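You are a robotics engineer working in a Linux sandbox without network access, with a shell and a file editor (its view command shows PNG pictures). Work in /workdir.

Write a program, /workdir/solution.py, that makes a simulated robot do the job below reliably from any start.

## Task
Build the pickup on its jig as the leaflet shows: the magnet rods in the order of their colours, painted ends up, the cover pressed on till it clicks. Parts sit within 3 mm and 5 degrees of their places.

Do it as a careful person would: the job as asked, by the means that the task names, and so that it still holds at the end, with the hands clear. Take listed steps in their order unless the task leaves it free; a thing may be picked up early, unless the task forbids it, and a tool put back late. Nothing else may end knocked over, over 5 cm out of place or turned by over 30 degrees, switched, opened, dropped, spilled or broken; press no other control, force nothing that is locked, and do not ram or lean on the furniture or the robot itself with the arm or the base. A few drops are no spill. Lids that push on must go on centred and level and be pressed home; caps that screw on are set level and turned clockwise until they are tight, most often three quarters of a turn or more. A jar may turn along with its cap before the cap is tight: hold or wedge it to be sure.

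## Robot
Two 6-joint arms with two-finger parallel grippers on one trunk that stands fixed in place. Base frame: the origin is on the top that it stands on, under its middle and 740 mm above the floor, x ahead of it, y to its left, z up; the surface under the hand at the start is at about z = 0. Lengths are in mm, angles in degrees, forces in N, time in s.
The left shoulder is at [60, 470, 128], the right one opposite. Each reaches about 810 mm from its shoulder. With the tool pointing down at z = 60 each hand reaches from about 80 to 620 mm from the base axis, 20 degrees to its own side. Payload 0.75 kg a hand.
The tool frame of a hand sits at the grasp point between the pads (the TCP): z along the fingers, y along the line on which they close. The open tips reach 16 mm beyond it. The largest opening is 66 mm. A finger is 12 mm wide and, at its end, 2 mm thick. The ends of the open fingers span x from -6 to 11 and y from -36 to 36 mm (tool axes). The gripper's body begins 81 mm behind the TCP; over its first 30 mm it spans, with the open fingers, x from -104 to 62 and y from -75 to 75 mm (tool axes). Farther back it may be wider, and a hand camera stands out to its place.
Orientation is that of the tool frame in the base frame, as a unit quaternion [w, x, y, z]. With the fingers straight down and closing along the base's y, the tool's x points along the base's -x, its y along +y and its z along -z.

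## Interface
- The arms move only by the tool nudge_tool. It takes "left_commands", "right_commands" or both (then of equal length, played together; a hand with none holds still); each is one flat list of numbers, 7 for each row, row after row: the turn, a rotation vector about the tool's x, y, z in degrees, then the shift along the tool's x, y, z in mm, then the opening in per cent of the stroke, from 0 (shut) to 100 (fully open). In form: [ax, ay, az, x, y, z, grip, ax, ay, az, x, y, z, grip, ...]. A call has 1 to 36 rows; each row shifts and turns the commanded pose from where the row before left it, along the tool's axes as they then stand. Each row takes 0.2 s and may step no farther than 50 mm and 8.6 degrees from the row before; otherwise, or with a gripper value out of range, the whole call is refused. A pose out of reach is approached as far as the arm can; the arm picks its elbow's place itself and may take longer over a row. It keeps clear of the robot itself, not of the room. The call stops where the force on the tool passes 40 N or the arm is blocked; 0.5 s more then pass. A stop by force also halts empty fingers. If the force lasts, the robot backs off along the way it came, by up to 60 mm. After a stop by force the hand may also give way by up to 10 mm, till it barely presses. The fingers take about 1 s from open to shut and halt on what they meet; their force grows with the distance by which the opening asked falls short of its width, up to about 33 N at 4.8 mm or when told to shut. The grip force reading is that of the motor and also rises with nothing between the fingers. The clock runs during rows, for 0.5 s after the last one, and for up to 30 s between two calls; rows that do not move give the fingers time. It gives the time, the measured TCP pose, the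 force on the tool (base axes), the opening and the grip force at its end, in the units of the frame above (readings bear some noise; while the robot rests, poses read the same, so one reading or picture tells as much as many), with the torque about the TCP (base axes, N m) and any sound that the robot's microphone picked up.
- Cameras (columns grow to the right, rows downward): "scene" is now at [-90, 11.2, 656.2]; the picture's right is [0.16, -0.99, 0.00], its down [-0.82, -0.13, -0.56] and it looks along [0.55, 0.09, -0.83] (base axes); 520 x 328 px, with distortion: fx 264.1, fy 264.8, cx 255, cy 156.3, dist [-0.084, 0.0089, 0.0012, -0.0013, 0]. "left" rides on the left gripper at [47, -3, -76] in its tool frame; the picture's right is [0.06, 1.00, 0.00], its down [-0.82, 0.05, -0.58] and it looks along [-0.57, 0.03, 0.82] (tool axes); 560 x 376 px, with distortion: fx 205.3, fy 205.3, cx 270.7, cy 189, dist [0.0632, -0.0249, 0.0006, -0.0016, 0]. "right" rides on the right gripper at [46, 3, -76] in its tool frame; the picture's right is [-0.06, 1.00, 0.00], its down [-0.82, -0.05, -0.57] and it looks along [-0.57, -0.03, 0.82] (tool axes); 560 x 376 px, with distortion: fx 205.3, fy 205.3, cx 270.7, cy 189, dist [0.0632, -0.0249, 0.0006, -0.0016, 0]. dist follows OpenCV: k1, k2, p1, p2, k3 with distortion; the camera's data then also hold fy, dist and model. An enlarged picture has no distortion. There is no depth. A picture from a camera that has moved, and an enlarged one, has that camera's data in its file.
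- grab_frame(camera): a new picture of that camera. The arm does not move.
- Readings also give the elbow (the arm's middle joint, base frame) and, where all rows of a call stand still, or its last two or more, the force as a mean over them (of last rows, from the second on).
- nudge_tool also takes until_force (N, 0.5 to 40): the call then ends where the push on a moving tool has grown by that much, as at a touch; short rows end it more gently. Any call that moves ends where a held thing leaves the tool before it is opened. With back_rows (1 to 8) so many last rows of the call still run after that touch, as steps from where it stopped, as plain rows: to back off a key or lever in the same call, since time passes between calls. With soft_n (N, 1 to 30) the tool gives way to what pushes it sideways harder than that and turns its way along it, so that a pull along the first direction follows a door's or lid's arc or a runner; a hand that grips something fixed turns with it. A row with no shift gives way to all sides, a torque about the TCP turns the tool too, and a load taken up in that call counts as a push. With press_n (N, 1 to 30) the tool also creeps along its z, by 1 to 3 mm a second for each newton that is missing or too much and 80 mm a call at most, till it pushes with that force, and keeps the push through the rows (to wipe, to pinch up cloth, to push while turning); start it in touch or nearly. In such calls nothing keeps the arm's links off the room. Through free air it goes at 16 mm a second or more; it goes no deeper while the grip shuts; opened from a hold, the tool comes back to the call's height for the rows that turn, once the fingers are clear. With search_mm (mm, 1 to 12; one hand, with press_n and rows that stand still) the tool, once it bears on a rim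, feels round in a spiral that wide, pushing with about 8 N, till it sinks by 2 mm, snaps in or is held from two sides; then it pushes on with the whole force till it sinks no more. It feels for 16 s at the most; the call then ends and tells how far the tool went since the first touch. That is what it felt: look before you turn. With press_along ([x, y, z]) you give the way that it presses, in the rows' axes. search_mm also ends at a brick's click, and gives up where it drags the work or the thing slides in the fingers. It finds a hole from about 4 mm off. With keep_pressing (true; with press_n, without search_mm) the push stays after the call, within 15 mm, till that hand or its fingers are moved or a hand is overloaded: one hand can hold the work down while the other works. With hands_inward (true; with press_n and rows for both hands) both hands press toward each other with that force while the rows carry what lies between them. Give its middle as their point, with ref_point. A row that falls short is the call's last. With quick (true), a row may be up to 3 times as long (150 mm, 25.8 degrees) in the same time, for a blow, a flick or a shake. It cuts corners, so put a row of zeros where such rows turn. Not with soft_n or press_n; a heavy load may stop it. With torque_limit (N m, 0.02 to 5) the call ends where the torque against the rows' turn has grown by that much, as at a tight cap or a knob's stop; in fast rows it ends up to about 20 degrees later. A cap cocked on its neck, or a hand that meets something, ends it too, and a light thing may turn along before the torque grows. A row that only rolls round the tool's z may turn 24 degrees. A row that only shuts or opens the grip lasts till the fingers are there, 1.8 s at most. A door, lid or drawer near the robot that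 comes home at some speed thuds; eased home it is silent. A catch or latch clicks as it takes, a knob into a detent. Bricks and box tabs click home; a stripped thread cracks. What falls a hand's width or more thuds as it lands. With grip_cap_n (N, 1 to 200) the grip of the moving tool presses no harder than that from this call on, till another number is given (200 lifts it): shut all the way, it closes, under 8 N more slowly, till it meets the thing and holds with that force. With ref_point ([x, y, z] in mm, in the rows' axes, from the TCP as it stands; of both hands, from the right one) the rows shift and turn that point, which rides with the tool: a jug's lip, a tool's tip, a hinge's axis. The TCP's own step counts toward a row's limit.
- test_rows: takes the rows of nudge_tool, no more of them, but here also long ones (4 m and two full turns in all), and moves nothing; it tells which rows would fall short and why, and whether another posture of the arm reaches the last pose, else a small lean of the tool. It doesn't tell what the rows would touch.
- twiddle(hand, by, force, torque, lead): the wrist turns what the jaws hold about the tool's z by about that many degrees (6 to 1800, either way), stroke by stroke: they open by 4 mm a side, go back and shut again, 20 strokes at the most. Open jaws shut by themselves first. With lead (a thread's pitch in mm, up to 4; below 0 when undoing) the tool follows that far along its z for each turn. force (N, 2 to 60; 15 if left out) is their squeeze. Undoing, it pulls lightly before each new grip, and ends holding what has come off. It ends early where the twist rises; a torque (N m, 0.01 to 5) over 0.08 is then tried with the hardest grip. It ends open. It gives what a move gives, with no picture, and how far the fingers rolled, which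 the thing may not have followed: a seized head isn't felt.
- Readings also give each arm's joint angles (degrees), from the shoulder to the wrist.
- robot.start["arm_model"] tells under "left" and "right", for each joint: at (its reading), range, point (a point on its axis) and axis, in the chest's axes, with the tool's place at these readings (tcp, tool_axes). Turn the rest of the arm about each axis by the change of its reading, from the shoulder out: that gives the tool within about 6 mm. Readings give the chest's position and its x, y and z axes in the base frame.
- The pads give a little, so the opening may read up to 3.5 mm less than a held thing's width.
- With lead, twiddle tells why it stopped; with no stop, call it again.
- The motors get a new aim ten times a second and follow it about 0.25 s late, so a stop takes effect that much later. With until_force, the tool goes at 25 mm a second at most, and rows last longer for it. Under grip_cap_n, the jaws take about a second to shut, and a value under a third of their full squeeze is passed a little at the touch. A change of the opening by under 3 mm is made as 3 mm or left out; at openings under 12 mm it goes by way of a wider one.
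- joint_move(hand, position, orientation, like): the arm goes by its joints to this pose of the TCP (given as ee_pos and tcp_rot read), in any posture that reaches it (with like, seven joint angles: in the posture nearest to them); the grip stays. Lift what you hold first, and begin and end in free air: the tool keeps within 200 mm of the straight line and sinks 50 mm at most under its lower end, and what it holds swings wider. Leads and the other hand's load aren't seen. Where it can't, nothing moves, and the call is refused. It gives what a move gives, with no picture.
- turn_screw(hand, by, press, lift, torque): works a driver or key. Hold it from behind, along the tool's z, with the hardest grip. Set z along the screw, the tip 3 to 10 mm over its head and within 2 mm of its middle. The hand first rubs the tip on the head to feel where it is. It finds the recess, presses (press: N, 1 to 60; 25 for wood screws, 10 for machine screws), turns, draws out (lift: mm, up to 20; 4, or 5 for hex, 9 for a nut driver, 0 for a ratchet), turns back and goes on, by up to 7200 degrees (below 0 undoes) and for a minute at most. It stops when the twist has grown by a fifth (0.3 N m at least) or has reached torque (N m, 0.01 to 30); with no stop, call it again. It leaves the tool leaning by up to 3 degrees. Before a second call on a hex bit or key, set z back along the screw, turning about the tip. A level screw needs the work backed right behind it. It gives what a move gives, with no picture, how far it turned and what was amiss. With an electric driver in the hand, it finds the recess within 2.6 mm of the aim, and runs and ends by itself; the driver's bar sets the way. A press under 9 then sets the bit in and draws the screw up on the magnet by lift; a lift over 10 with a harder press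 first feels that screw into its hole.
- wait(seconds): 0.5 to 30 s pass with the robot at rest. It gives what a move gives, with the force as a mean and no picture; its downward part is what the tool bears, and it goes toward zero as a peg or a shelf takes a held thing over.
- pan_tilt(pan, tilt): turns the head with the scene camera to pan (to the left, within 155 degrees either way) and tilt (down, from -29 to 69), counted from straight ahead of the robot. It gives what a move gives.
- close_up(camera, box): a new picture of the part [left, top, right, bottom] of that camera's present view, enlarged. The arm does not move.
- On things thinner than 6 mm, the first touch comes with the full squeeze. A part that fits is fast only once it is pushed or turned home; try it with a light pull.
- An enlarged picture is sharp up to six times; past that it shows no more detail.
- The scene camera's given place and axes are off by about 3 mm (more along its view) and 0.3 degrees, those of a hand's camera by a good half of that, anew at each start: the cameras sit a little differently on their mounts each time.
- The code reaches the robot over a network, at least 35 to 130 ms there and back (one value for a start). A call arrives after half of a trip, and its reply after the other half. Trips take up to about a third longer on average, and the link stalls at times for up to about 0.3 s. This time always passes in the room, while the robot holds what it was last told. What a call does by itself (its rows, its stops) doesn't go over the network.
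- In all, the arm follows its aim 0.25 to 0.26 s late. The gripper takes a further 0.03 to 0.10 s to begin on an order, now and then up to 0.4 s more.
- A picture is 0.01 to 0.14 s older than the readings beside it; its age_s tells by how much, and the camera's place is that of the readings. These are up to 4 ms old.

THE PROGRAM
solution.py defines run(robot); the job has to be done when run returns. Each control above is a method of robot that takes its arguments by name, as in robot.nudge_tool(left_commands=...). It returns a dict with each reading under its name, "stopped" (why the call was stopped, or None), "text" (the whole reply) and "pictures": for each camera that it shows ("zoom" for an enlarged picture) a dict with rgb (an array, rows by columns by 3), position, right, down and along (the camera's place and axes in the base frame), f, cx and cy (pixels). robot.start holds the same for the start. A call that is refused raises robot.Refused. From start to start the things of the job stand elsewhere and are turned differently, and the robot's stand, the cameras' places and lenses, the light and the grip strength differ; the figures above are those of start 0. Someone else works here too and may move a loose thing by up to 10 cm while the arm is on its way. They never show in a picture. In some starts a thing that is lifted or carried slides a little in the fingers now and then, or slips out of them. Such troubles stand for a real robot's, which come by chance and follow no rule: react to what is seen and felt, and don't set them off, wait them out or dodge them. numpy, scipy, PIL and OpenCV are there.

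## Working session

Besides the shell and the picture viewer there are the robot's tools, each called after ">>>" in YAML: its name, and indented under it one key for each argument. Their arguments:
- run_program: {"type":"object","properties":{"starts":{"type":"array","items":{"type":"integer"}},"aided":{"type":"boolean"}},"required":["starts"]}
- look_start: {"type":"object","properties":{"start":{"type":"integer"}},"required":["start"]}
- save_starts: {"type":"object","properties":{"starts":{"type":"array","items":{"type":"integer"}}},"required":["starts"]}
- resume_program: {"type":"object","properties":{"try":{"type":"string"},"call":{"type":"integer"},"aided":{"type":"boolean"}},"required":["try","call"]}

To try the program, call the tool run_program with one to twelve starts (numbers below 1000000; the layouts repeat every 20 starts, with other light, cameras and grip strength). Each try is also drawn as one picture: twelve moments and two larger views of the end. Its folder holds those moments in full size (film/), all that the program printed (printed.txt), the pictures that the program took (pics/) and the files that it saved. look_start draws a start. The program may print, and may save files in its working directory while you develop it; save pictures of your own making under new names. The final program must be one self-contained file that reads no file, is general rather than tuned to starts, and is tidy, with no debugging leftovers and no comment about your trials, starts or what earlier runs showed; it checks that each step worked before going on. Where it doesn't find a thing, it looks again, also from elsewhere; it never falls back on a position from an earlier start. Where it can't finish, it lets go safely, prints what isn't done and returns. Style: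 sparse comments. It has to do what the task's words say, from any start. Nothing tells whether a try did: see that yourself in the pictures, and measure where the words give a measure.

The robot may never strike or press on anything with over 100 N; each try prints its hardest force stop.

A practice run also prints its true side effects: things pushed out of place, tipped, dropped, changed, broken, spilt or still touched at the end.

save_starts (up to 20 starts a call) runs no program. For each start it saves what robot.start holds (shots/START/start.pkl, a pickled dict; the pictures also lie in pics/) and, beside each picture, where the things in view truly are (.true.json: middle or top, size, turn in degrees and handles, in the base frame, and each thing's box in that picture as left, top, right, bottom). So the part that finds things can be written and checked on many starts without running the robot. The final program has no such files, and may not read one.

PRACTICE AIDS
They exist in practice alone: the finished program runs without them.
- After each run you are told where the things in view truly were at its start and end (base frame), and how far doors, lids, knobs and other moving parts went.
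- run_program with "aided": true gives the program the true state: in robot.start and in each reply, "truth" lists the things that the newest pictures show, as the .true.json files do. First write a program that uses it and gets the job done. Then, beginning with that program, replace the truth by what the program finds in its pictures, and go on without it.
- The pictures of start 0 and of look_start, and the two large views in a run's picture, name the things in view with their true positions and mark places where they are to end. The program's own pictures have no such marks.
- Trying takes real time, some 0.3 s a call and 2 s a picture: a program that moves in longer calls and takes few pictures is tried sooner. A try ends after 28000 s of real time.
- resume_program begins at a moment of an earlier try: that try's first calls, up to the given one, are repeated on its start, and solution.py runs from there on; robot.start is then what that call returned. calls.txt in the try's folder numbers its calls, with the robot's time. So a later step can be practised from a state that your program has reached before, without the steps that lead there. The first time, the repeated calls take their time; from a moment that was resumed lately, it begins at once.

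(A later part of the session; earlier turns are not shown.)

View /workdir/pics/scenes0.png

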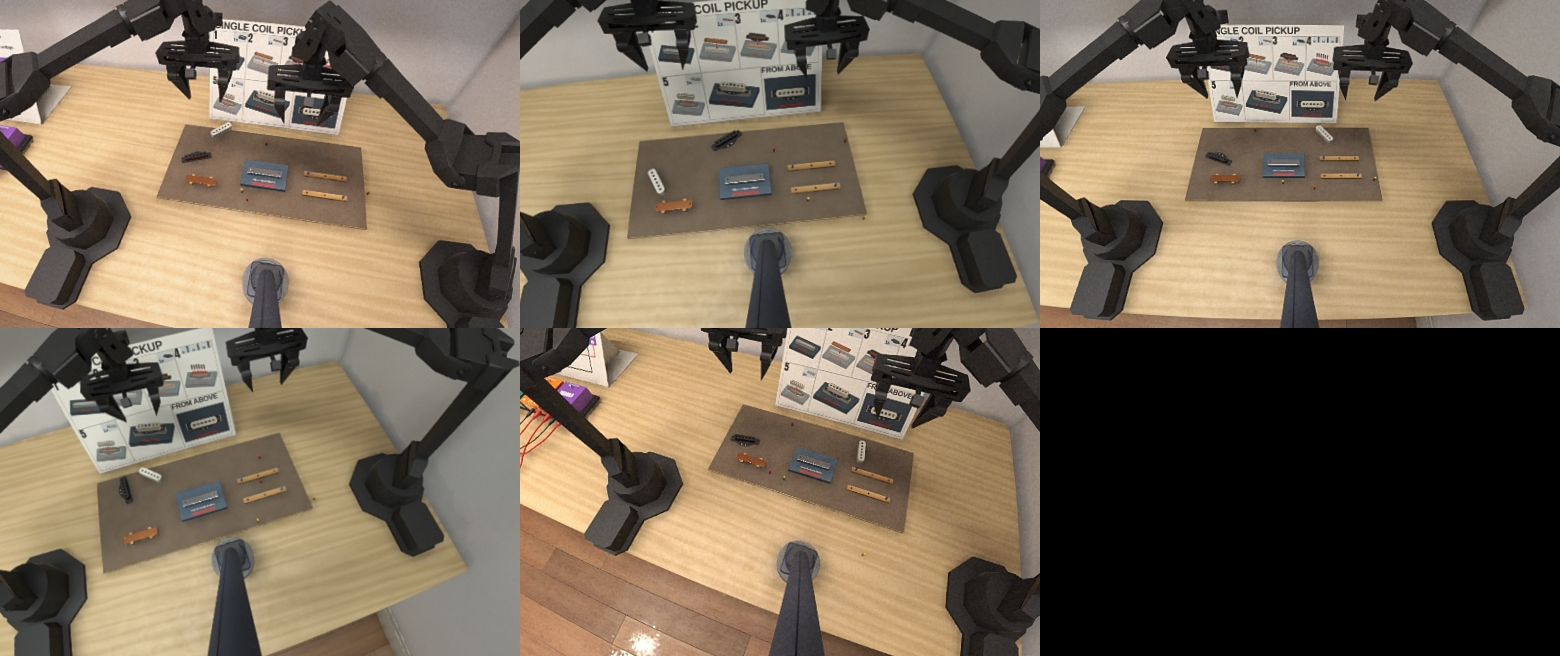

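View /workdir/pics/scenes1.png

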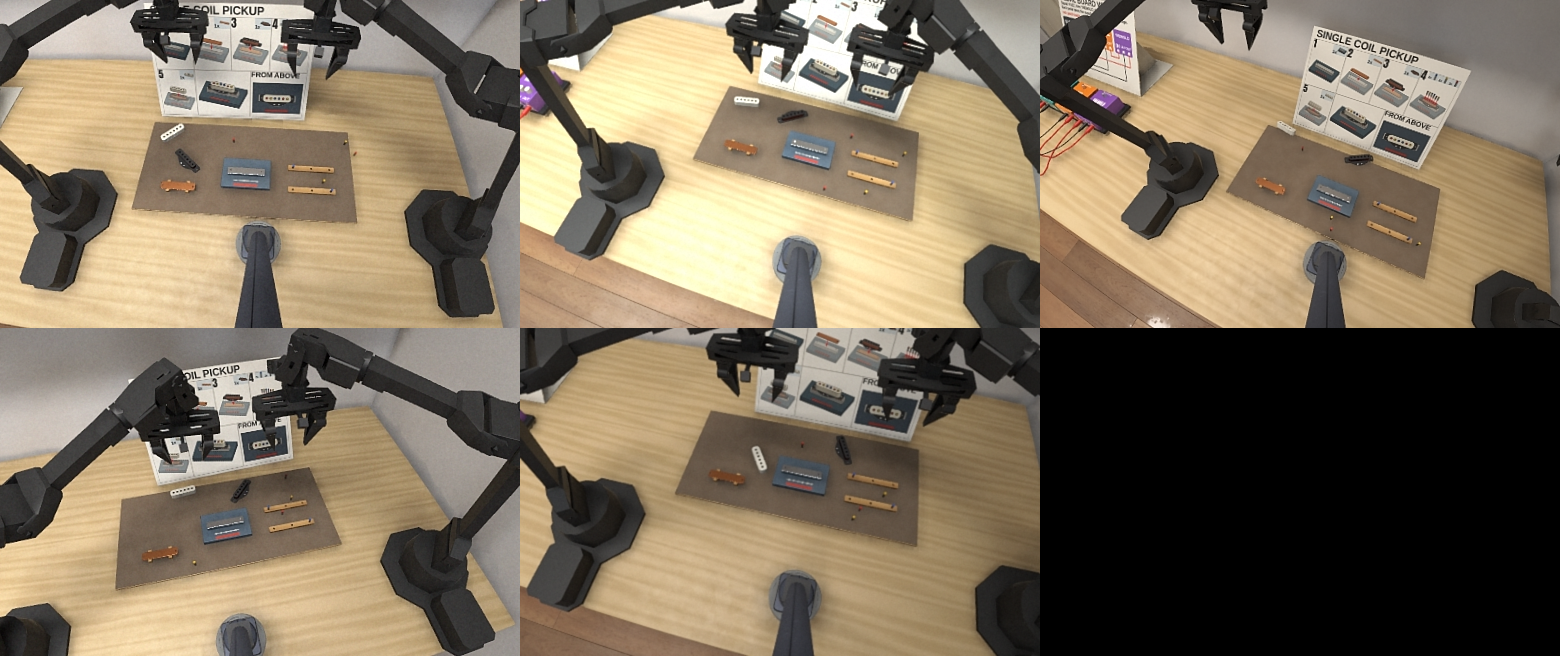

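```bash
cd /workdir; cat > solution.py <<'EOF'
import numpy as np, pickle
from PIL import Image
def run(robot):
    r=robot.nudge_tool(left_commands=[0,0,0,20,30,0,100]*5, right_commands=[0,0,0,20,-45,0,100]*5)
    print(r['text'])
    r=robot.pan_tilt(pan=3,tilt=45)
    print(r['text'])
    r=robot.grab_frame(camera='scene')
    p=r['pictures']['scene']
    def proj(P):
        d=np.array(P)-p['position']
        z=d@p['along']
        return p['cx']+p['f']*(d@p['right'])/z, p['cy']+p['f']*(d@p['down'])/z
    def cu(P,w):
        u,v=proj(P)
        r=robot.close_up(camera='scene',box=[u-w,v-w*0.63,u+w,v+w*0.63])
        z=r['pictures']['zoom']
        print({k:(v if k!='rgb' else v.shape) for k,v in z.items()})
        print(r['text'])
    cu([530,40,133],90)
    for y in (160,40,-80):
        for x,z in ((550,190),(500,70)):
            cu([x,y,z],40)
    cu([275,40,30],40)
    cu([275,210,20],43)
    cu([275,-130,20],43)
EOF
```

```text
(no output)
```

>>> run_program:
  starts: [0]
  aided: true

```text
start 0: the program ran to its end; ended at 4 s after 13 calls; force stops 0; side effects: none; picture: runs/003_start0/film.png
truly, at the start (base frame, mm): copper base plate middle [230.0, 210.0, 19.0], turned -90.0 degrees; wound bobbin middle [309.0, 248.0, 17.0], turned 111.0 degrees; medium magnet rod middle [216.0, 93.0, 19.0], turned 142.0 degrees; long magnet rod middle [240.0, -176.0, 20.0], turned -90.0 degrees; long magnet rod middle [300.0, -80.0, 20.0], turned -90.0 degrees; short magnet rod middle [195.0, 75.0, 18.0], turned 113.0 degrees; medium magnet rod middle [269.0, -249.0, 10.0], turned -146.0 degrees; white pickup cover middle [413.0, 196.0, 16.0], turned 135.0 degrees; pickup jig middle [275.0, 40.0, 26.0], turned -90.0 degrees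; brown parts board middle [295.0, 40.0, 9.0], turned -90.0 degrees; pickup leaflet middle [560.0, 40.0, 133.0], turned -90.0 degrees
truly, at the end (base frame, mm): copper base plate middle [230.0, 210.0, 19.0], turned -90.0 degrees; wound bobbin middle [309.0, 248.0, 17.0], turned 111.0 degrees; medium magnet rod middle [216.0, 93.0, 19.0], turned 142.0 degrees; long magnet rod middle [240.0, -176.0, 20.0], turned -90.0 degrees; long magnet rod middle [300.0, -80.0, 20.0], turned -90.0 degrees; short magnet rod middle [195.0, 75.0, 18.0], turned 113.0 degrees; medium magnet rod middle [269.0, -249.0, 10.0], turned -146.0 degrees; white pickup cover middle [413.0, 196.0, 16.0], turned 135.0 degrees; pickup jig middle [275.0, 40.0, 26.0], turned -90.0 degrees; brown parts board middle [295.0, 40.0, 9.0], turned -90.0 degrees
.8, 'cy': 402.7, 'age_s': 0.024, 'rgb': (327, 520, 3)}
6.41 times; it has an f, cx and cy of its own
{'position': array([-78.9,   4.3, 670.9]), 'right': array([ 0.0536, -0.9986,  0.    ]), 'down': array([-0.7068, -0.0379, -0.7064]), 'along': array([ 0.7054,  0.0379, -0.7078]), 'f': 1703.8, 'cx': 514.3, 'cy': 144.2, 'age_s': 0.021, 'rgb': (327, 520, 3)}
6.45 times; it has an f, cx and cy of its own
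{'position': array([-78.9,   4.3, 670.9]), 'right': array([ 0.0536, -0.9986,  0.    ]), 'down': array([-0.7068, -0.0379, -0.7064]), 'along': array([ 0.7054,  0.0379, -0.7078]), 'f': 1703.8, 'cx': 264.3, 'cy': 394.8, 'age_s': 0.04, 'rgb': (327, 520, 3)}
6.45 times; it has an f, cx and cy of its own
{'position': array([-78.9,   4.3, 670.9]), 'right': array([ 0.0536, -0.9986,  0.    ]), 'down': array([-0.7068, -0.0379, -0.7064]), 'along': array([ 0.7054,  0.0379, -0.7078]), 'f': 1712.1, 'cx': 269.4, 'cy': 135.0, 'age_s': 0.026, 'rgb': (327, 520, 3)}
6.48 times; it has an f, cx and cy of its own
{'position': array([-78.9,   4.3, 670.9]), 'right': array([ 0.0536, -0.9986,  0.    ]), 'down': array([-0.7068, -0.0379, -0.7064]), 'along': array([ 0.7054,  0.0379, -0.7078]), 'f': 1691.6, 'cx': 0.5, 'cy': 386.3, 'age_s': 0.046, 'rgb': (327, 520, 3)}
6.41 times; it has an f, cx and cy of its own
{'position': array([-78.9,   4.3, 670.9]), 'right': array([ 0.0536, -0.9986,  0.    ]), 'down': array([-0.7068, -0.0379, -0.7064]), 'along': array([ 0.7054,  0.0379, -0.7078]), 'f': 1701.7, 'cx': 21.8, 'cy': 125.4, 'age_s': 0.022, 'rgb': (327, 520, 3)}
6.44 times; it has an f, cx and cy of its own
{'position': array([-78.9,   4.3, 670.9]), 'right': array([ 0.0536, -0.9986,  0.    ]), 'down': array([-0.7068, -0.0379, -0.7064]), 'along': array([ 0.7054,  0.0379, -0.7078]), 'f': 1680.0, 'cx': 300.3, 'cy': -319.5, 'age_s': 0.042, 'rgb': (327, 520, 3)}
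6.36 times; it has an f, cx and cy of its own
{'position': array([-78.9,   4.3, 670.9]), 'right': array([ 0.0536, -0.9986,  0.    ]), 'down': array([-0.7068, -0.0379, -0.7064]), 'along': array([ 0.7054,  0.0379, -0.7078]), 'f': 1529.9, 'cx': 665.5, 'cy': -272.9, 'age_s': 0.018, 'rgb': (327, 520, 3)}
5.79 times; it has an f, cx and cy of its own
{'position': array([-78.9,   4.3, 670.9]), 'right': array([ 0.0536, -0.9986,  0.    ]), 'down': array([-0.7068, -0.0379, -0.7064]), 'along': array([ 0.7054,  0.0379, -0.7078]), 'f': 1524.6, 'cx': -79.3, 'cy': -307.8, 'age_s': 0.015, 'rgb': (327, 520, 3)}
5.77 times; it has an f, cx and cy of its own
```

```bash
cd /workdir; ls -R runs/003_start0; head -60 runs/003_start0/printed.txt; cat runs/003_start0/calls.txt
cat > mont.py <<'EOF'
import sys
from PIL import Image, ImageDraw
def mont(files,out,cols=3,scale=1.0):
    ims=[Image.open(f).convert('RGB') if isinstance(f,str) else Image.fromarray(f) for f in files]
    w=int(max(i.width for i in ims)*scale);h=int(max(i.height for i in ims)*scale)
    rows=(len(ims)+cols-1)//cols
    W=Image.new('RGB',(w*cols,h*rows))
    for k,i in enumerate(ims):
        if scale!=1: i=i.resize((int(i.width*scale),int(i.height*scale)),Image.LANCZOS)
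        if isinstance(files[k],str): ImageDraw.Draw(i).text((3,3),files[k].split('/')[-1],fill=(255,255,0))
        W.paste(i,((k%cols)*w,(k//cols)*h))
    W.save(out)
if __name__=='__main__':
    mont(sys.argv[4:],sys.argv[1],int(sys.argv[2]),float(sys.argv[3]))
EOF
python3 mont.py pics/m.png 3 1 runs/003_start0/pics/*zoom*.png
```

```text
runs/003_start0:
calls.txt
film
film.png
pics
printed.txt
solution.py

runs/003_start0/film:
00_0s.png
01_0s.png
02_0s.png
03_3s.png
04_3s.png
05_3s.png
06_3s.png
07_3s.png
08_3s.png
09_4s.png
10_4s.png
11_4s.png

runs/003_start0/pics:
000_left.json
000_left.png
000_right.json
000_right.png
000_scene.json
000_scene.png
003_scene.json
003_scene.png
004_zoom.json
004_zoom.png
005_zoom.json
005_zoom.png
006_zoom.json
006_zoom.png
007_zoom.json
007_zoom.png
008_zoom.json
008_zoom.png
009_zoom.json
009_zoom.png
010_zoom.json
010_zoom.png
011_zoom.json
011_zoom.png
012_zoom.json
012_zoom.png
013_zoom.json
013_zoom.png
time_s: 1.7
left_ee_pos: [208.6, 326.4, 276.7]
left_tcp_rot: [-0.005, 0.001, 1.0, 0.004]
left_contact_force: [2.4, -5.1, 4.8]
left_wrist_torque: [-0.02, -0.09, 0.16]
left_finger_gap: 65.9
left_grip_force: 0.1
left_joint angles: [43.9, -27.5, 0.0, 107.0, 0.1, 101.3, 43.7]
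left_elbow: [-2.0, 529.1, 422.1]
right_ee_pos: [187.2, -246.2, 264.0]
right_tcp_rot: [-0.002, -0.004, 1.0, -0.004]
right_contact_force: [1.2, 6.7, 3.5]
right_wrist_torque: [0.15, -0.13, -0.08]
right_finger_gap: 65.9
right_grip_force: 0.1
right_joint angles: [60.5, -18.5, 0.0, 102.3, -0.1, 96.8, 59.9]
right_elbow: [41.1, -504.0, 431.0]
left joints allow a turn about the tool's z of: [210.0, -130.0]
right joints allow a turn about the tool's z of: [110.0, -230.0]
chest position: [0.1, 0.1, 128.1]
chest axes: [[1.0, 0.0, 0.0], [0.0, 1.0, 0.0], [0.0, 0.0, 1.0]]
head pan, tilt: [9.2, 56.1]
time_s: 3.0
left_ee_pos: [208.1, 327.1, 276.1]
left_tcp_rot: [-0.006, 0.002, 1.0, 0.004]
left_contact_force: [2.7, -6.0, 4.5]
left_wrist_torque: [-0.03, -0.12, 0.12]
left_finger_gap: 65.9
left_grip_force: 0.1
left_joint angles: [43.9, -27.6, 0.0, 107.2, 0.1, 101.3, 43.7]
left_elbow: [-2.1, 530.0, 421.0]
right_ee_pos: [186.3, -247.8, 263.2]
right_tcp_rot: [-0.002, -0.004, 1.0, -0.006]
right_contact_force: [3.0, 6.4, 3.6]
right_wrist_torque: [0.03, -0.06, -0.06]
right_finger_gap: 65.9
right_grip_force: 0.0
right_joint angles: [60.4, -18.8, 0.0, 102.7, -0.1, 96.8, 59.9]
right_elbow: [39.9, -504.8, 431.0]
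chest position: [0.1, 0.1, 128.1]
chest axes: [[1.0, 0.0, 0.0], [0.0, 1.0, 0.0], [0.0, 0.0, 1.0]]
head pan, tilt: [3.1, 45.1]
{'position': array([-78.9,   4.3, 670.9]), 'right': array([ 0.0536, -0.9986,  0.    ]), 'down': array([-0.7068, -0.0379, -0.7064]), 'along': array([ 0.7054,  0.0379, -0.7078]), 'f': 749.8, 'cx': 262.4, 'cy': 212.6, 'age_s': 0.038, 'rgb': (327, 520, 3)}
2.84 times; it has an f, cx and cy of its own
{'position': array([-78.9,   4.3, 670.9]), 'right': array([ 0.0536, -0.9986,  0.    ]), 'down': array([-0.7068, -0.0379, -0.7064]), 'along': array([ 0.7054,  0.0379, -0.7078]), 'f': 1692.7, 'cx': 523.8, 'cy': 402.7, 'age_s': 0.024, 'rgb': (327, 520, 3)}
6.41 times; it has an f, cx and cy of its own
{'position': array([-78.9,   4.3, 670.9]), 'right': array([ 0.0536, -0.9986,  0.    ]), 'down': array([-0.7068, -0.0379, -0.7064]), 'along': array([ 0.7054,  0.0379, -0.7078]), 'f': 1703.8, 'cx': 514.3, 'cy': 144.2, 'age_s': 0.021, 'rgb': (327, 520, 3)}
6.45 times; it has an f, cx and cy of its own
{'position': array([-78.9,   4.3, 670.9]), 'right': array([ 0.0536, -0.9986,  0.    ]), 'down': array([-0.7068, -0.0379, -0.7064]), 'along': array([ 0.7054,  0.0379, -0.7078]), 'f': 1703.8, 'cx': 264.3, 'cy': 394.8, 'age_s': 0.04, 'rgb': (327, 520, 3)}
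6.45 times; it has an f, cx and cy of its own
{'position': array([-78.9,   4.3, 670.9]), 'right': array([ 0.0536, -0.9986,  0.    ]), 'down': array([-0.7068, -0.0379, -0.7064]), 'along': array([ 0.7054,  0.0379, -0.7078]), 'f': 1712.1, 'cx': 269.4, 'cy': 135.0, 'age_s': 0.026, 'rgb': (327, 520, 3)}
6.48 times; it has an f, cx and cy of its own
{'position': array([-78.9,   4.3, 670.9]), 'right': array([ 0.0536, -0.9986,  0.    ]), 'down': array([-0.7068, -0.0379, -0.7064]), 'along': array([ 0.7054,  0.0379, -0.7078]), 'f': 1691.6, 'cx': 0.5, 'cy': 386.3, 'age_s': 0.046, 'rgb': (327, 520, 3)}
6.41 times; it has an f, cx and cy of its own
{'position': array([-78.9,   4.3, 670.9]), 'right': array([ 0.0536, -0.9986,  0.    ]), 'down': array([-0.7068, -0.0379, -0.7064]), 'along': array([ 0.7054,  0.0379, -0.7078]), 'f': 1701.7, 'cx': 21.8, 'cy': 125.4, 'age_s': 0.022, 'rgb': (327, 520, 3)}
6.44 times; it has an f, cx and cy of its own
{'position': array([-78.9,   4.3, 670.9]), 'right': array([ 0.0536, -0.9986,  0.    ]), 'down': array([-0.7068, -0.0379, -0.7064]), 'along': array([ 0.7054,  0.0379, -0.7078]), 'f': 1680.0, 'cx': 300.3, 'cy': -319.5, 'age_s': 0.042, 'rgb': (327, 520, 3)}
6.36 times; it has an f, cx and cy of its own
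{'position': array([-78.9,   4.3, 670.9]), 'right': array([ 0.0536, -0.9986,  0.    ]), 'down': array([-0.7068, -0.0379, -0.7064]), 'along': array([ 0.7054,  0.0379, -0.7078]), 'f': 1529.9, 'cx': 665.5, 'cy': -272.9, 'age_s': 0.018, 'rgb': (327, 520, 3)}
5.79 times; it has an f, cx and cy of its own
1 1.7 s nudge_tool
2 3.0 s pan_tilt
3 3.1 s grab_frame
4 3.2 s close_up
5 3.3 s close_up
6 3.5 s close_up
7 3.6 s close_up
8 3.7 s close_up
9 3.8 s close_up
10 3.9 s close_up
11 4.0 s close_up
12 4.2 s close_up
13 4.3 s close_up
```

View /workdir/pics/m.png

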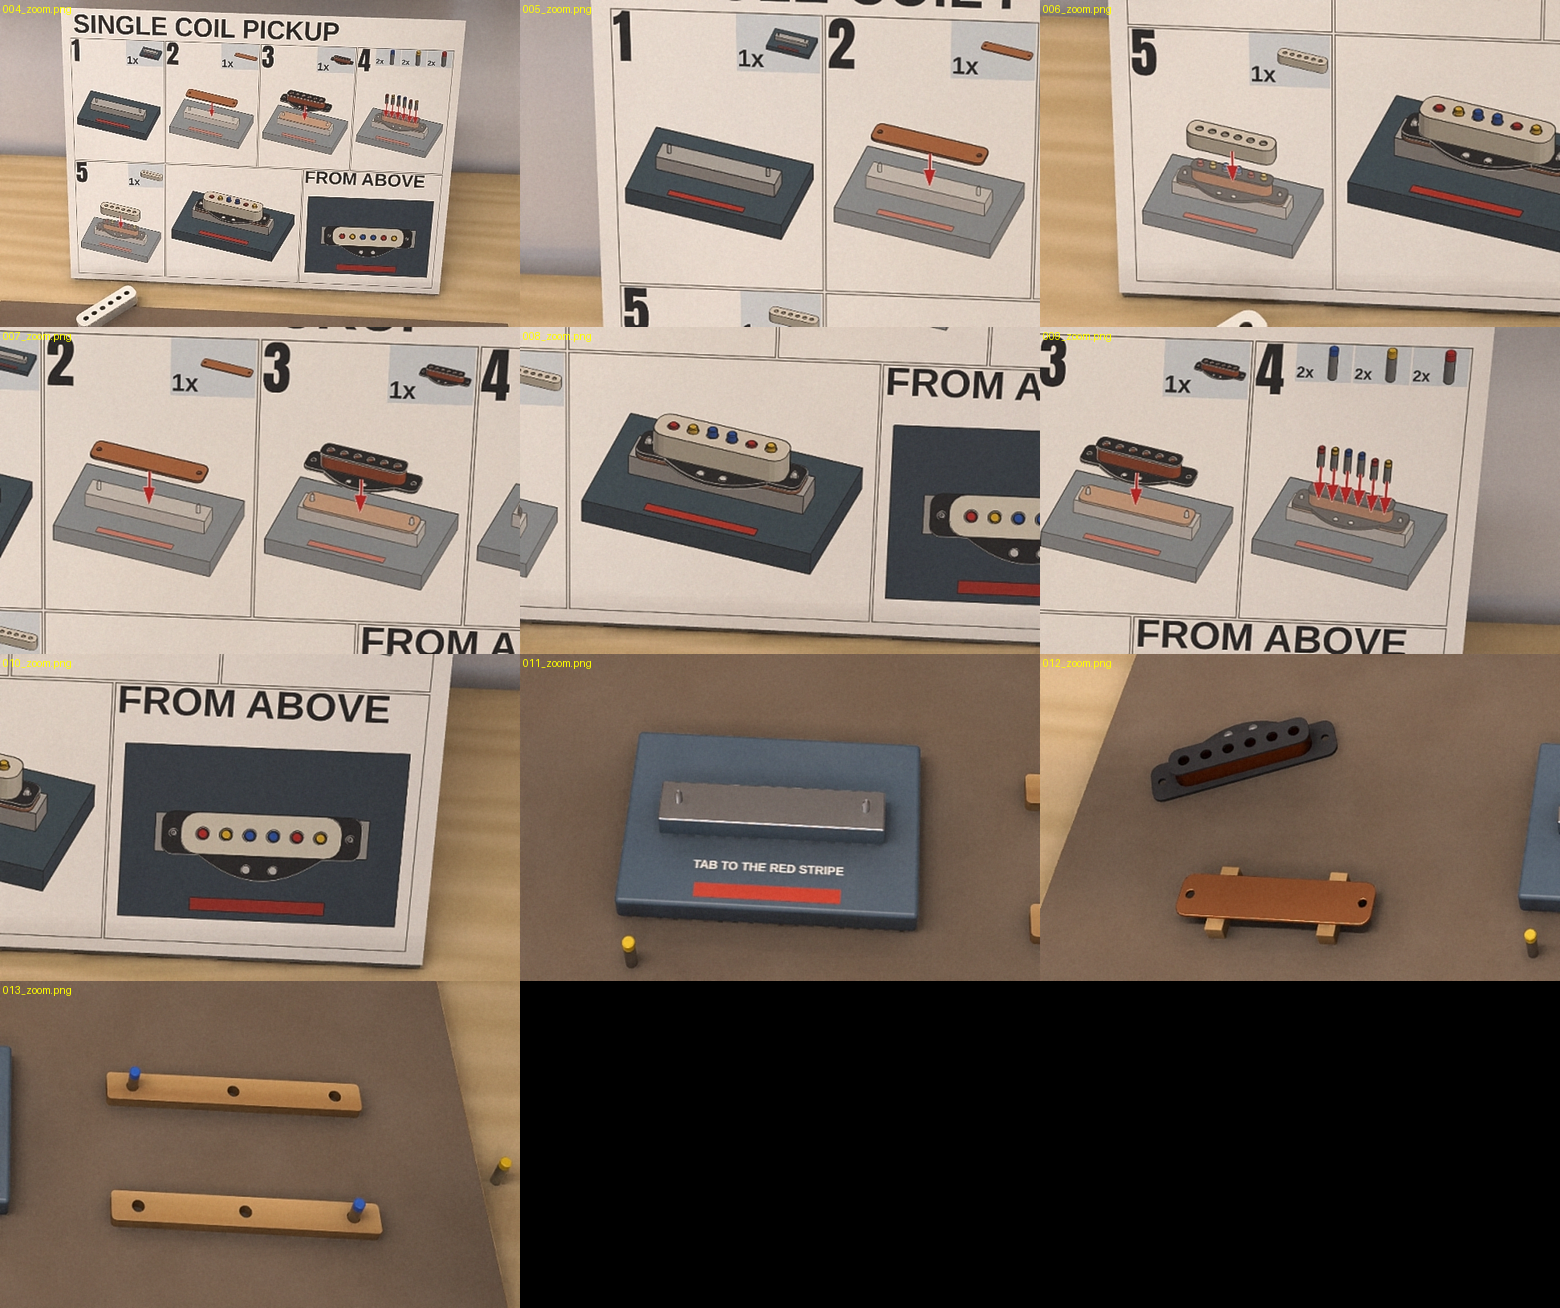

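```bash
cd /workdir; cat > solution.py <<'EOF'
import numpy as np, pickle, json
from scipy.spatial.transform import Rotation as Rot
def run(robot):
    s=robot.start
    T={}
    def note(r):
        t=r.get('truth')
        if isinstance(t,dict): t=t['things']
        for a in t or []: T[(a['name'],tuple(a['centre']))]=a
    note(s)
    cmds={}
    for h,sg in (('left',1),('right',-1)):
        d=np.array([200,sg*360,280])-np.array(s[h+'_ee_pos'])
        q=s[h+'_tcp_rot']; R=Rot.from_quat([q[1],q[2],q[3],q[0]]).as_matrix()
        d=R.T@d/10
        cmds[h+'_commands']=[0,0,0,*map(float,d),100]*10
    r=robot.nudge_tool(**cmds)
    r=robot.pan_tilt(pan=0,tilt=56)
    r=robot.grab_frame(camera='scene'); note(r)
    p=r['pictures']['scene']
    def proj(P):
        d=np.array(P)-p['position']
        z=d@p['along']
        return p['cx']+p['f']*(d@p['right'])/z, p['cy']+p['f']*(d@p['down'])/z
    def cu(P,w):
        u,v=proj(P)
        v=max(v,w*0.63)
        r=robot.close_up(camera='scene',box=[u-w,v-w*0.63,u+w,v+w*0.63]); note(r)
    lf=[a for a in T.values() if 'leaflet' in a['name']][0]['centre']
    cu([lf[0]-20,lf[1],120],90)
    cu([lf[0]-60,lf[1]-125,70],43)
    for x in (150,340):
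        for y in (170,-170):
            cu([x,y,10],90)
    json.dump(list(T.values()),open('truth.json','w'))
EOF
```

```text
(no output)
```

>>> run_program:
  starts: [0,1,2,3,4,5,6,7,8,9]
  aided: true

```text
start 0: the program ran to its end; ended at 5 s after 9 calls; force stops 0; side effects: none; picture: runs/004_start0/film.png
truly, at the start (base frame, mm): copper base plate middle [230.0, 210.0, 19.0], turned -90.0 degrees; wound bobbin middle [309.0, 248.0, 17.0], turned 111.0 degrees; medium magnet rod middle [216.0, 93.0, 19.0], turned 142.0 degrees; long magnet rod middle [240.0, -176.0, 20.0], turned -90.0 degrees; long magnet rod middle [300.0, -80.0, 20.0], turned -90.0 degrees; short magnet rod middle [195.0, 75.0, 18.0], turned 113.0 degrees; medium magnet rod middle [269.0, -249.0, 10.0], turned -146.0 degrees; white pickup cover middle [413.0, 196.0, 16.0], turned 135.0 degrees; pickup jig middle [275.0, 40.0, 26.0], turned -90.0 degrees; brown parts board middle [295.0, 40.0, 9.0], turned -90.0 degrees; pickup leaflet middle [560.0, 40.0, 133.0], turned -90.0 degrees
truly, at the end (base frame, mm): copper base plate middle [230.0, 210.0, 19.0], turned -90.0 degrees; wound bobbin middle [309.0, 248.0, 17.0], turned 111.0 degrees; short magnet rod middle [383.0, 50.0, 18.0], turned -156.0 degrees; medium magnet rod middle [216.0, 93.0, 19.0], turned 142.0 degrees; long magnet rod middle [240.0, -176.0, 20.0], turned -90.0 degrees; long magnet rod middle [300.0, -80.0, 20.0], turned -90.0 degrees; short magnet rod middle [195.0, 75.0, 18.0], turned 113.0 degrees; medium magnet rod middle [269.0, -249.0, 10.0], turned -146.0 degrees; white pickup cover middle [413.0, 196.0, 16.0], turned 135.0 degrees; pickup jig middle [275.0,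 40.0, 26.0], turned -90.0 degrees; brown parts board middle [295.0, 40.0, 9.0], turned -90.0 degrees

start 1: the program ran to its end; ended at 5 s after 9 calls; force stops 0; side effects: none; picture: runs/004_start1/film.png
truly, at the start (base frame, mm): copper base plate middle [130.0, 210.0, 19.0], turned -90.0 degrees; wound bobbin middle [295.0, 79.0, 17.0], turned -60.0 degrees; short magnet rod middle [253.0, -39.0, 18.0], turned -179.0 degrees; long magnet rod middle [200.0, -80.0, 20.0], turned -90.0 degrees; short magnet rod middle [261.0, -228.0, 18.0], turned -27.0 degrees; white pickup cover middle [196.0, 256.0, 16.0], turned 28.0 degrees; pickup leaflet middle [463.0, 27.0, 133.0], turned -89.0 degrees; brown parts board middle [195.0, 40.0, 9.0], turned -90.0 degrees; pickup jig middle [175.0, 40.0, 26.0], turned -90.0 degrees
truly, at the end (base frame, mm): copper base plate middle [130.0, 210.0, 19.0], turned -90.0 degrees; wound bobbin middle [295.0, 79.0, 17.0], turned -60.0 degrees; short magnet rod middle [253.0, -39.0, 18.0], turned -179.0 degrees; medium magnet rod middle [112.0, -105.0, 19.0], turned -61.0 degrees; long magnet rod middle [140.0, -176.0, 20.0], turned -90.0 degrees; long magnet rod middle [200.0, -80.0, 20.0], turned -90.0 degrees; short magnet rod middle [261.0, -228.0, 18.0], turned -27.0 degrees; white pickup cover middle [196.0, 256.0, 16.0], turned 28.0 degrees; pickup jig middle [175.0, 40.0, 26.0], turned -90.0 degrees; brown parts board middle [195.0, 40.0, 9.0], turned -90.0 degrees; pickup leaflet middle [463.0, 27.0, 133.0], turned -89.0 degrees

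start 2: the program ran to its end; ended at 4 s after 9 calls; force stops 0; side effects: none; picture: runs/004_start2/film.png
truly, at the start (base frame, mm): copper base plate middle [230.0, 210.0, 19.0], turned -90.0 degrees; wound bobbin middle [306.0, 241.0, 17.0], turned 69.0 degrees; short magnet rod middle [406.0, 137.0, 18.0], turned -42.0 degrees; medium magnet rod middle [218.0, 41.0, 19.0], turned 60.0 degrees; long magnet rod middle [240.0, -176.0, 20.0], turned -90.0 degrees; long magnet rod middle [300.0, -80.0, 20.0], turned -90.0 degrees; short magnet rod middle [201.0, -48.0, 18.0], turned -9.0 degrees; medium magnet rod middle [228.0, -224.0, 19.0], turned -105.0 degrees; white pickup cover middle [391.0, -87.0, 16.0], turned -142.0 degrees; pickup jig middle [275.0, 40.0, 26.0], turned -90.0 degrees; brown parts board middle [295.0, 40.0, 9.0], turned -90.0 degrees; pickup leaflet middle [546.0, 75.0, 133.0], turned -91.0 degrees
truly, at the end (base frame, mm): copper base plate middle [230.0, 210.0, 19.0], turned -90.0 degrees; wound bobbin middle [306.0, 241.0, 17.0], turned 69.0 degrees; short magnet rod middle [406.0, 137.0, 18.0], turned -42.0 degrees; medium magnet rod middle [218.0, 41.0, 19.0], turned 60.0 degrees; long magnet rod middle [240.0, -176.0, 20.0], turned -90.0 degrees; long magnet rod middle [300.0, -80.0, 20.0], turned -90.0 degrees; short magnet rod middle [201.0, -48.0, 18.0], turned -9.0 degrees; medium magnet rod middle [228.0, -224.0, 19.0], turned -105.0 degrees; white pickup cover middle [391.0, -87.0, 16.0], turned -142.0 degrees; pickup jig middle [275.0, 40.0, 26.0], turned -90.0 degrees; brown parts board middle [295.0, 40.0, 9.0], turned -90.0 degrees; pickup leaflet middle [546.0, 75.0, 133.0], turned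 -91.0 degrees

start 3: the program ran to its end; ended at 5 s after 9 calls; force stops 0; side effects: none; picture: runs/004_start3/film.png
truly, at the start (base frame, mm): copper base plate middle [130.0, 210.0, 19.0], turned -90.0 degrees; wound bobbin middle [274.0, 241.0, 17.0], turned -172.0 degrees; short magnet rod middle [255.0, -151.0, 18.0], turned -19.0 degrees; long magnet rod middle [200.0, -80.0, 20.0], turned -90.0 degrees; short magnet rod middle [180.0, -130.0, 18.0], turned 99.0 degrees; white pickup cover middle [296.0, 160.0, 16.0], turned -132.0 degrees; pickup leaflet middle [454.0, 102.0, 133.0], turned -89.0 degrees; brown parts board middle [195.0, 40.0, 9.0], turned -90.0 degrees; pickup jig middle [175.0, 40.0, 26.0], turned -90.0 degrees
truly, at the end (base frame, mm): copper base plate middle [130.0, 210.0, 19.0], turned -90.0 degrees; wound bobbin middle [274.0, 241.0, 17.0], turned -172.0 degrees; short magnet rod middle [255.0, -151.0, 18.0], turned -19.0 degrees; long magnet rod middle [140.0, -176.0, 20.0], turned -90.0 degrees; long magnet rod middle [200.0, -80.0, 20.0], turned -90.0 degrees; short magnet rod middle [180.0, -130.0, 18.0], turned 99.0 degrees; medium magnet rod middle [91.0, -254.0, 10.0], turned 60.0 degrees; white pickup cover middle [296.0, 160.0, 16.0], turned -132.0 degrees; pickup leaflet middle [454.0, 102.0, 133.0], turned -89.0 degrees; pickup jig middle [175.0, 40.0, 26.0], turned -90.0 degrees; brown parts board middle [195.0, 40.0, 9.0], turned -90.0 degrees

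start 4: the program ran to its end; ended at 5 s after 9 calls; force stops 0; side effects: none; picture: runs/004_start4/film.png
truly, at the start (base frame, mm): copper base plate middle [230.0, 210.0, 19.0], turned -90.0 degrees; wound bobbin middle [288.0, 255.0, 17.0], turned -81.0 degrees; medium magnet rod middle [205.0, 103.0, 19.0], turned -26.0 degrees; long magnet rod middle [240.0, -176.0, 20.0], turned -90.0 degrees; long magnet rod middle [300.0, -80.0, 20.0], turned -90.0 degrees; short magnet rod middle [211.0, 147.0, 18.0], turned 28.0 degrees; white pickup cover middle [366.0, -83.0, 16.0], turned -173.0 degrees; pickup jig middle [275.0, 40.0, 26.0], turned -90.0 degrees; brown parts board middle [295.0, 40.0, 9.0], turned -90.0 degrees; pickup leaflet middle [558.0, 11.0, 133.0], turned -89.0 degrees
truly, at the end (base frame, mm): copper base plate middle [230.0, 210.0, 19.0], turned -90.0 degrees; wound bobbin middle [288.0, 255.0, 17.0], turned -81.0 degrees; medium magnet rod middle [205.0, 103.0, 19.0], turned -26.0 degrees; long magnet rod middle [240.0, -176.0, 20.0], turned -90.0 degrees; long magnet rod middle [300.0, -80.0, 20.0], turned -90.0 degrees; short magnet rod middle [211.0, 147.0, 18.0], turned 28.0 degrees; medium magnet rod middle [76.0, -148.0, 10.0], turned -101.0 degrees; white pickup cover middle [366.0, -83.0, 16.0], turned -173.0 degrees; pickup jig middle [275.0, 40.0, 26.0], turned -90.0 degrees; brown parts board middle [295.0, 40.0, 9.0], turned -90.0 degrees

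start 5: the program ran to its end; ended at 4 s after 9 calls; force stops 0; side effects: none; picture: runs/004_start5/film.png
truly, at the start (base frame, mm): copper base plate middle [130.0, 210.0, 19.0], turned -90.0 degrees; wound bobbin middle [202.0, 204.0, 17.0], turned -130.0 degrees; short magnet rod middle [271.0, 82.0, 18.0], turned 147.0 degrees; medium magnet rod middle [283.0, -225.0, 19.0], turned -37.0 degrees; long magnet rod middle [200.0, -80.0, 20.0], turned -90.0 degrees; short magnet rod middle [255.0, -253.0, 9.0], turned 140.0 degrees; white pickup cover middle [285.0, 255.0, 16.0], turned 132.0 degrees; pickup leaflet middle [450.0, 97.0, 133.0], turned -88.0 degrees; brown parts board middle [195.0, 40.0, 9.0], turned -90.0 degrees; pickup jig middle [175.0, 40.0, 26.0], turned -90.0 degrees
truly, at the end (base frame, mm): copper base plate middle [130.0, 210.0, 19.0], turned -90.0 degrees; wound bobbin middle [202.0, 204.0, 17.0], turned -130.0 degrees; short magnet rod middle [271.0, 82.0, 18.0], turned 147.0 degrees; medium magnet rod middle [283.0, -225.0, 19.0], turned -37.0 degrees; long magnet rod middle [140.0, -176.0, 20.0], turned -90.0 degrees; long magnet rod middle [200.0, -80.0, 20.0], turned -90.0 degrees; short magnet rod middle [255.0, -253.0, 9.0], turned 140.0 degrees; medium magnet rod middle [165.0, -158.0, 19.0], turned -143.0 degrees; white pickup cover middle [285.0, 255.0, 16.0], turned 132.0 degrees; pickup leaflet middle [450.0, 97.0, 133.0], turned -88.0 degrees; pickup jig middle [175.0, 40.0, 26.0], turned -90.0 degrees; brown parts board middle [195.0, 40.0, 9.0], turned -90.0 degrees

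start 6: the program ran to its end; ended at 4 s after 9 calls; force stops 0; side effects: none; picture: runs/004_start6/film.png
truly, at the start (base frame, mm): copper base plate middle [230.0, 210.0, 19.0], turned -90.0 degrees; wound bobbin middle [371.0, 111.0, 17.0], turned 125.0 degrees; short magnet rod middle [347.0, -59.0, 18.0], turned -156.0 degrees; medium magnet rod middle [199.0, -118.0, 19.0], turned -86.0 degrees; long magnet rod middle [240.0, -176.0, 20.0], turned -90.0 degrees; long magnet rod middle [300.0, -80.0, 20.0], turned -90.0 degrees; short magnet rod middle [181.0, -21.0, 18.0], turned 100.0 degrees; medium magnet rod middle [334.0, -200.0, 19.0], turned -108.0 degrees; white pickup cover middle [376.0, 246.0, 16.0], turned 100.0 degrees; pickup jig middle [275.0, 40.0, 26.0], turned -90.0 degrees; brown parts board middle [295.0, 40.0, 9.0], turned -90.0 degrees; pickup leaflet middle [551.0, 29.0, 133.0], turned -92.0 degrees
truly, at the end (base frame, mm): copper base plate middle [230.0, 210.0, 19.0], turned -90.0 degrees; wound bobbin middle [371.0, 111.0, 17.0], turned 125.0 degrees; short magnet rod middle [347.0, -59.0, 18.0], turned -156.0 degrees; medium magnet rod middle [199.0, -118.0, 19.0], turned -86.0 degrees; long magnet rod middle [240.0, -176.0, 20.0], turned -90.0 degrees; long magnet rod middle [300.0, -80.0, 20.0], turned -90.0 degrees; short magnet rod middle [181.0, -21.0, 18.0], turned 100.0 degrees; medium magnet rod middle [334.0, -200.0, 19.0], turned -108.0 degrees; white pickup cover middle [376.0, 246.0, 16.0], turned 100.0 degrees; pickup jig middle [275.0, 40.0, 26.0], turned -90.0 degrees; brown parts board middle [295.0, 40.0, 9.0], turned -90.0 degrees

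start 7: the program ran to its end; ended at 4 s after 9 calls; force stops 0; side effects: none; picture: runs/004_start7/film.png
truly, at the start (base frame, mm): copper base plate middle [130.0, 210.0, 19.0], turned -90.0 degrees; wound bobbin middle [315.0, 6.0, 17.0], turned -61.0 degrees; long magnet rod middle [200.0, -80.0, 20.0], turned -90.0 degrees; white pickup cover middle [332.0, 258.0, 14.0], turned -106.0 degrees; pickup leaflet middle [460.0, 40.0, 133.0], turned -90.0 degrees
truly, at the end (base frame, mm): copper base plate middle [130.0, 210.0, 19.0], turned -90.0 degrees; wound bobbin middle [315.0, 6.0, 17.0], turned -61.0 degrees; short magnet rod middle [278.0, 177.0, 18.0], turned 151.0 degrees; long magnet rod middle [140.0, -176.0, 20.0], turned -90.0 degrees; long magnet rod middle [200.0, -80.0, 20.0], turned -90.0 degrees; medium magnet rod middle [138.0, -203.0, 19.0], turned 99.0 degrees; white pickup cover middle [332.0, 258.0, 14.0], turned -106.0 degrees; pickup jig middle [175.0, 40.0, 26.0], turned -90.0 degrees; brown parts board middle [195.0, 40.0, 9.0], turned -90.0 degrees; pickup leaflet middle [460.0, 40.0, 133.0], turned -90.0 degrees

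start 8: the program ran to its end; ended at 4 s after 9 calls; force stops 0; side effects: none; picture: runs/004_start8/film.png
truly, at the start (base frame, mm): copper base plate middle [230.0, 160.0, 19.0], turned -90.0 degrees; wound bobbin middle [377.0, -73.0, 17.0], turned -42.0 degrees; short magnet rod middle [397.0, -206.0, 18.0], turned 1.0 degrees; medium magnet rod middle [188.0, 78.0, 19.0], turned -125.0 degrees; long magnet rod middle [300.0, -130.0, 20.0], turned -90.0 degrees; short magnet rod middle [280.0, -163.0, 18.0], turned -77.0 degrees; medium magnet rod middle [320.0, -200.0, 19.0], turned 78.0 degrees; white pickup cover middle [407.0, 92.0, 16.0], turned 95.0 degrees; pickup jig middle [275.0, -10.0, 26.0], turned -90.0 degrees; brown parts board middle [295.0, -10.0, 9.0], turned -90.0 degrees; pickup leaflet middle [559.0, -38.0, 133.0], turned -87.0 degrees
truly, at the end (base frame, mm): copper base plate middle [230.0, 160.0, 19.0], turned -90.0 degrees; wound bobbin middle [377.0, -73.0, 17.0], turned -42.0 degrees; short magnet rod middle [397.0, -206.0, 18.0], turned 1.0 degrees; medium magnet rod middle [188.0, 78.0, 19.0], turned -125.0 degrees; long magnet rod middle [240.0, -226.0, 20.0], turned -90.0 degrees; long magnet rod middle [300.0, -130.0, 20.0], turned -90.0 degrees; short magnet rod middle [280.0, -163.0, 18.0], turned -77.0 degrees; medium magnet rod middle [320.0, -200.0, 19.0], turned 78.0 degrees; white pickup cover middle [407.0, 92.0, 16.0], turned 95.0 degrees; pickup jig middle [275.0, -10.0, 26.0], turned -90.0 degrees

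start 9: the program ran to its end; ended at 4 s after 9 calls; force stops 0; side effects: none; picture: runs/004_start9/film.png
truly, at the start (base frame, mm): copper base plate middle [230.0, 210.0, 19.0], turned -90.0 degrees; wound bobbin middle [374.0, -45.0, 17.0], turned -157.0 degrees; short magnet rod middle [360.0, 54.0, 18.0], turned -80.0 degrees; long magnet rod middle [240.0, -176.0, 20.0], turned -90.0 degrees; long magnet rod middle [300.0, -80.0, 20.0], turned -90.0 degrees; short magnet rod middle [219.0, -105.0, 18.0], turned 71.0 degrees; medium magnet rod middle [267.0, -156.0, 19.0], turned 103.0 degrees; white pickup cover middle [295.0, 148.0, 16.0], turned -148.0 degrees; pickup jig middle [275.0, 40.0, 26.0], turned -90.0 degrees; brown parts board middle [295.0, 40.0, 9.0], turned -90.0 degrees; pickup leaflet middle [544.0, -8.0, 133.0], turned -90.0 degrees
truly, at the end (base frame, mm): copper base plate middle [230.0, 210.0, 19.0], turned -90.0 degrees; wound bobbin middle [374.0, -45.0, 17.0], turned -157.0 degrees; short magnet rod middle [360.0, 54.0, 18.0], turned -80.0 degrees; medium magnet rod middle [193.0, -92.0, 19.0], turned -174.0 degrees; long magnet rod middle [240.0, -176.0, 20.0], turned -90.0 degrees; long magnet rod middle [300.0, -80.0, 20.0], turned -90.0 degrees; short magnet rod middle [219.0, -105.0, 18.0], turned 71.0 degrees; medium magnet rod middle [267.0, -156.0, 19.0], turned 103.0 degrees; white pickup cover middle [295.0, 148.0, 16.0], turned -148.0 degrees; pickup jig middle [275.0, 40.0, 26.0], turned -90.0 degrees; brown parts board middle [295.0, 40.0, 9.0], turned -90.0 degrees
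```

```bash
ls /workdir/runs
```

```text
002_start1
003_start0
004_start0
004_start1
004_start2
004_start3
004_start4
004_start5
004_start6
004_start7
004_start8
004_start9
```

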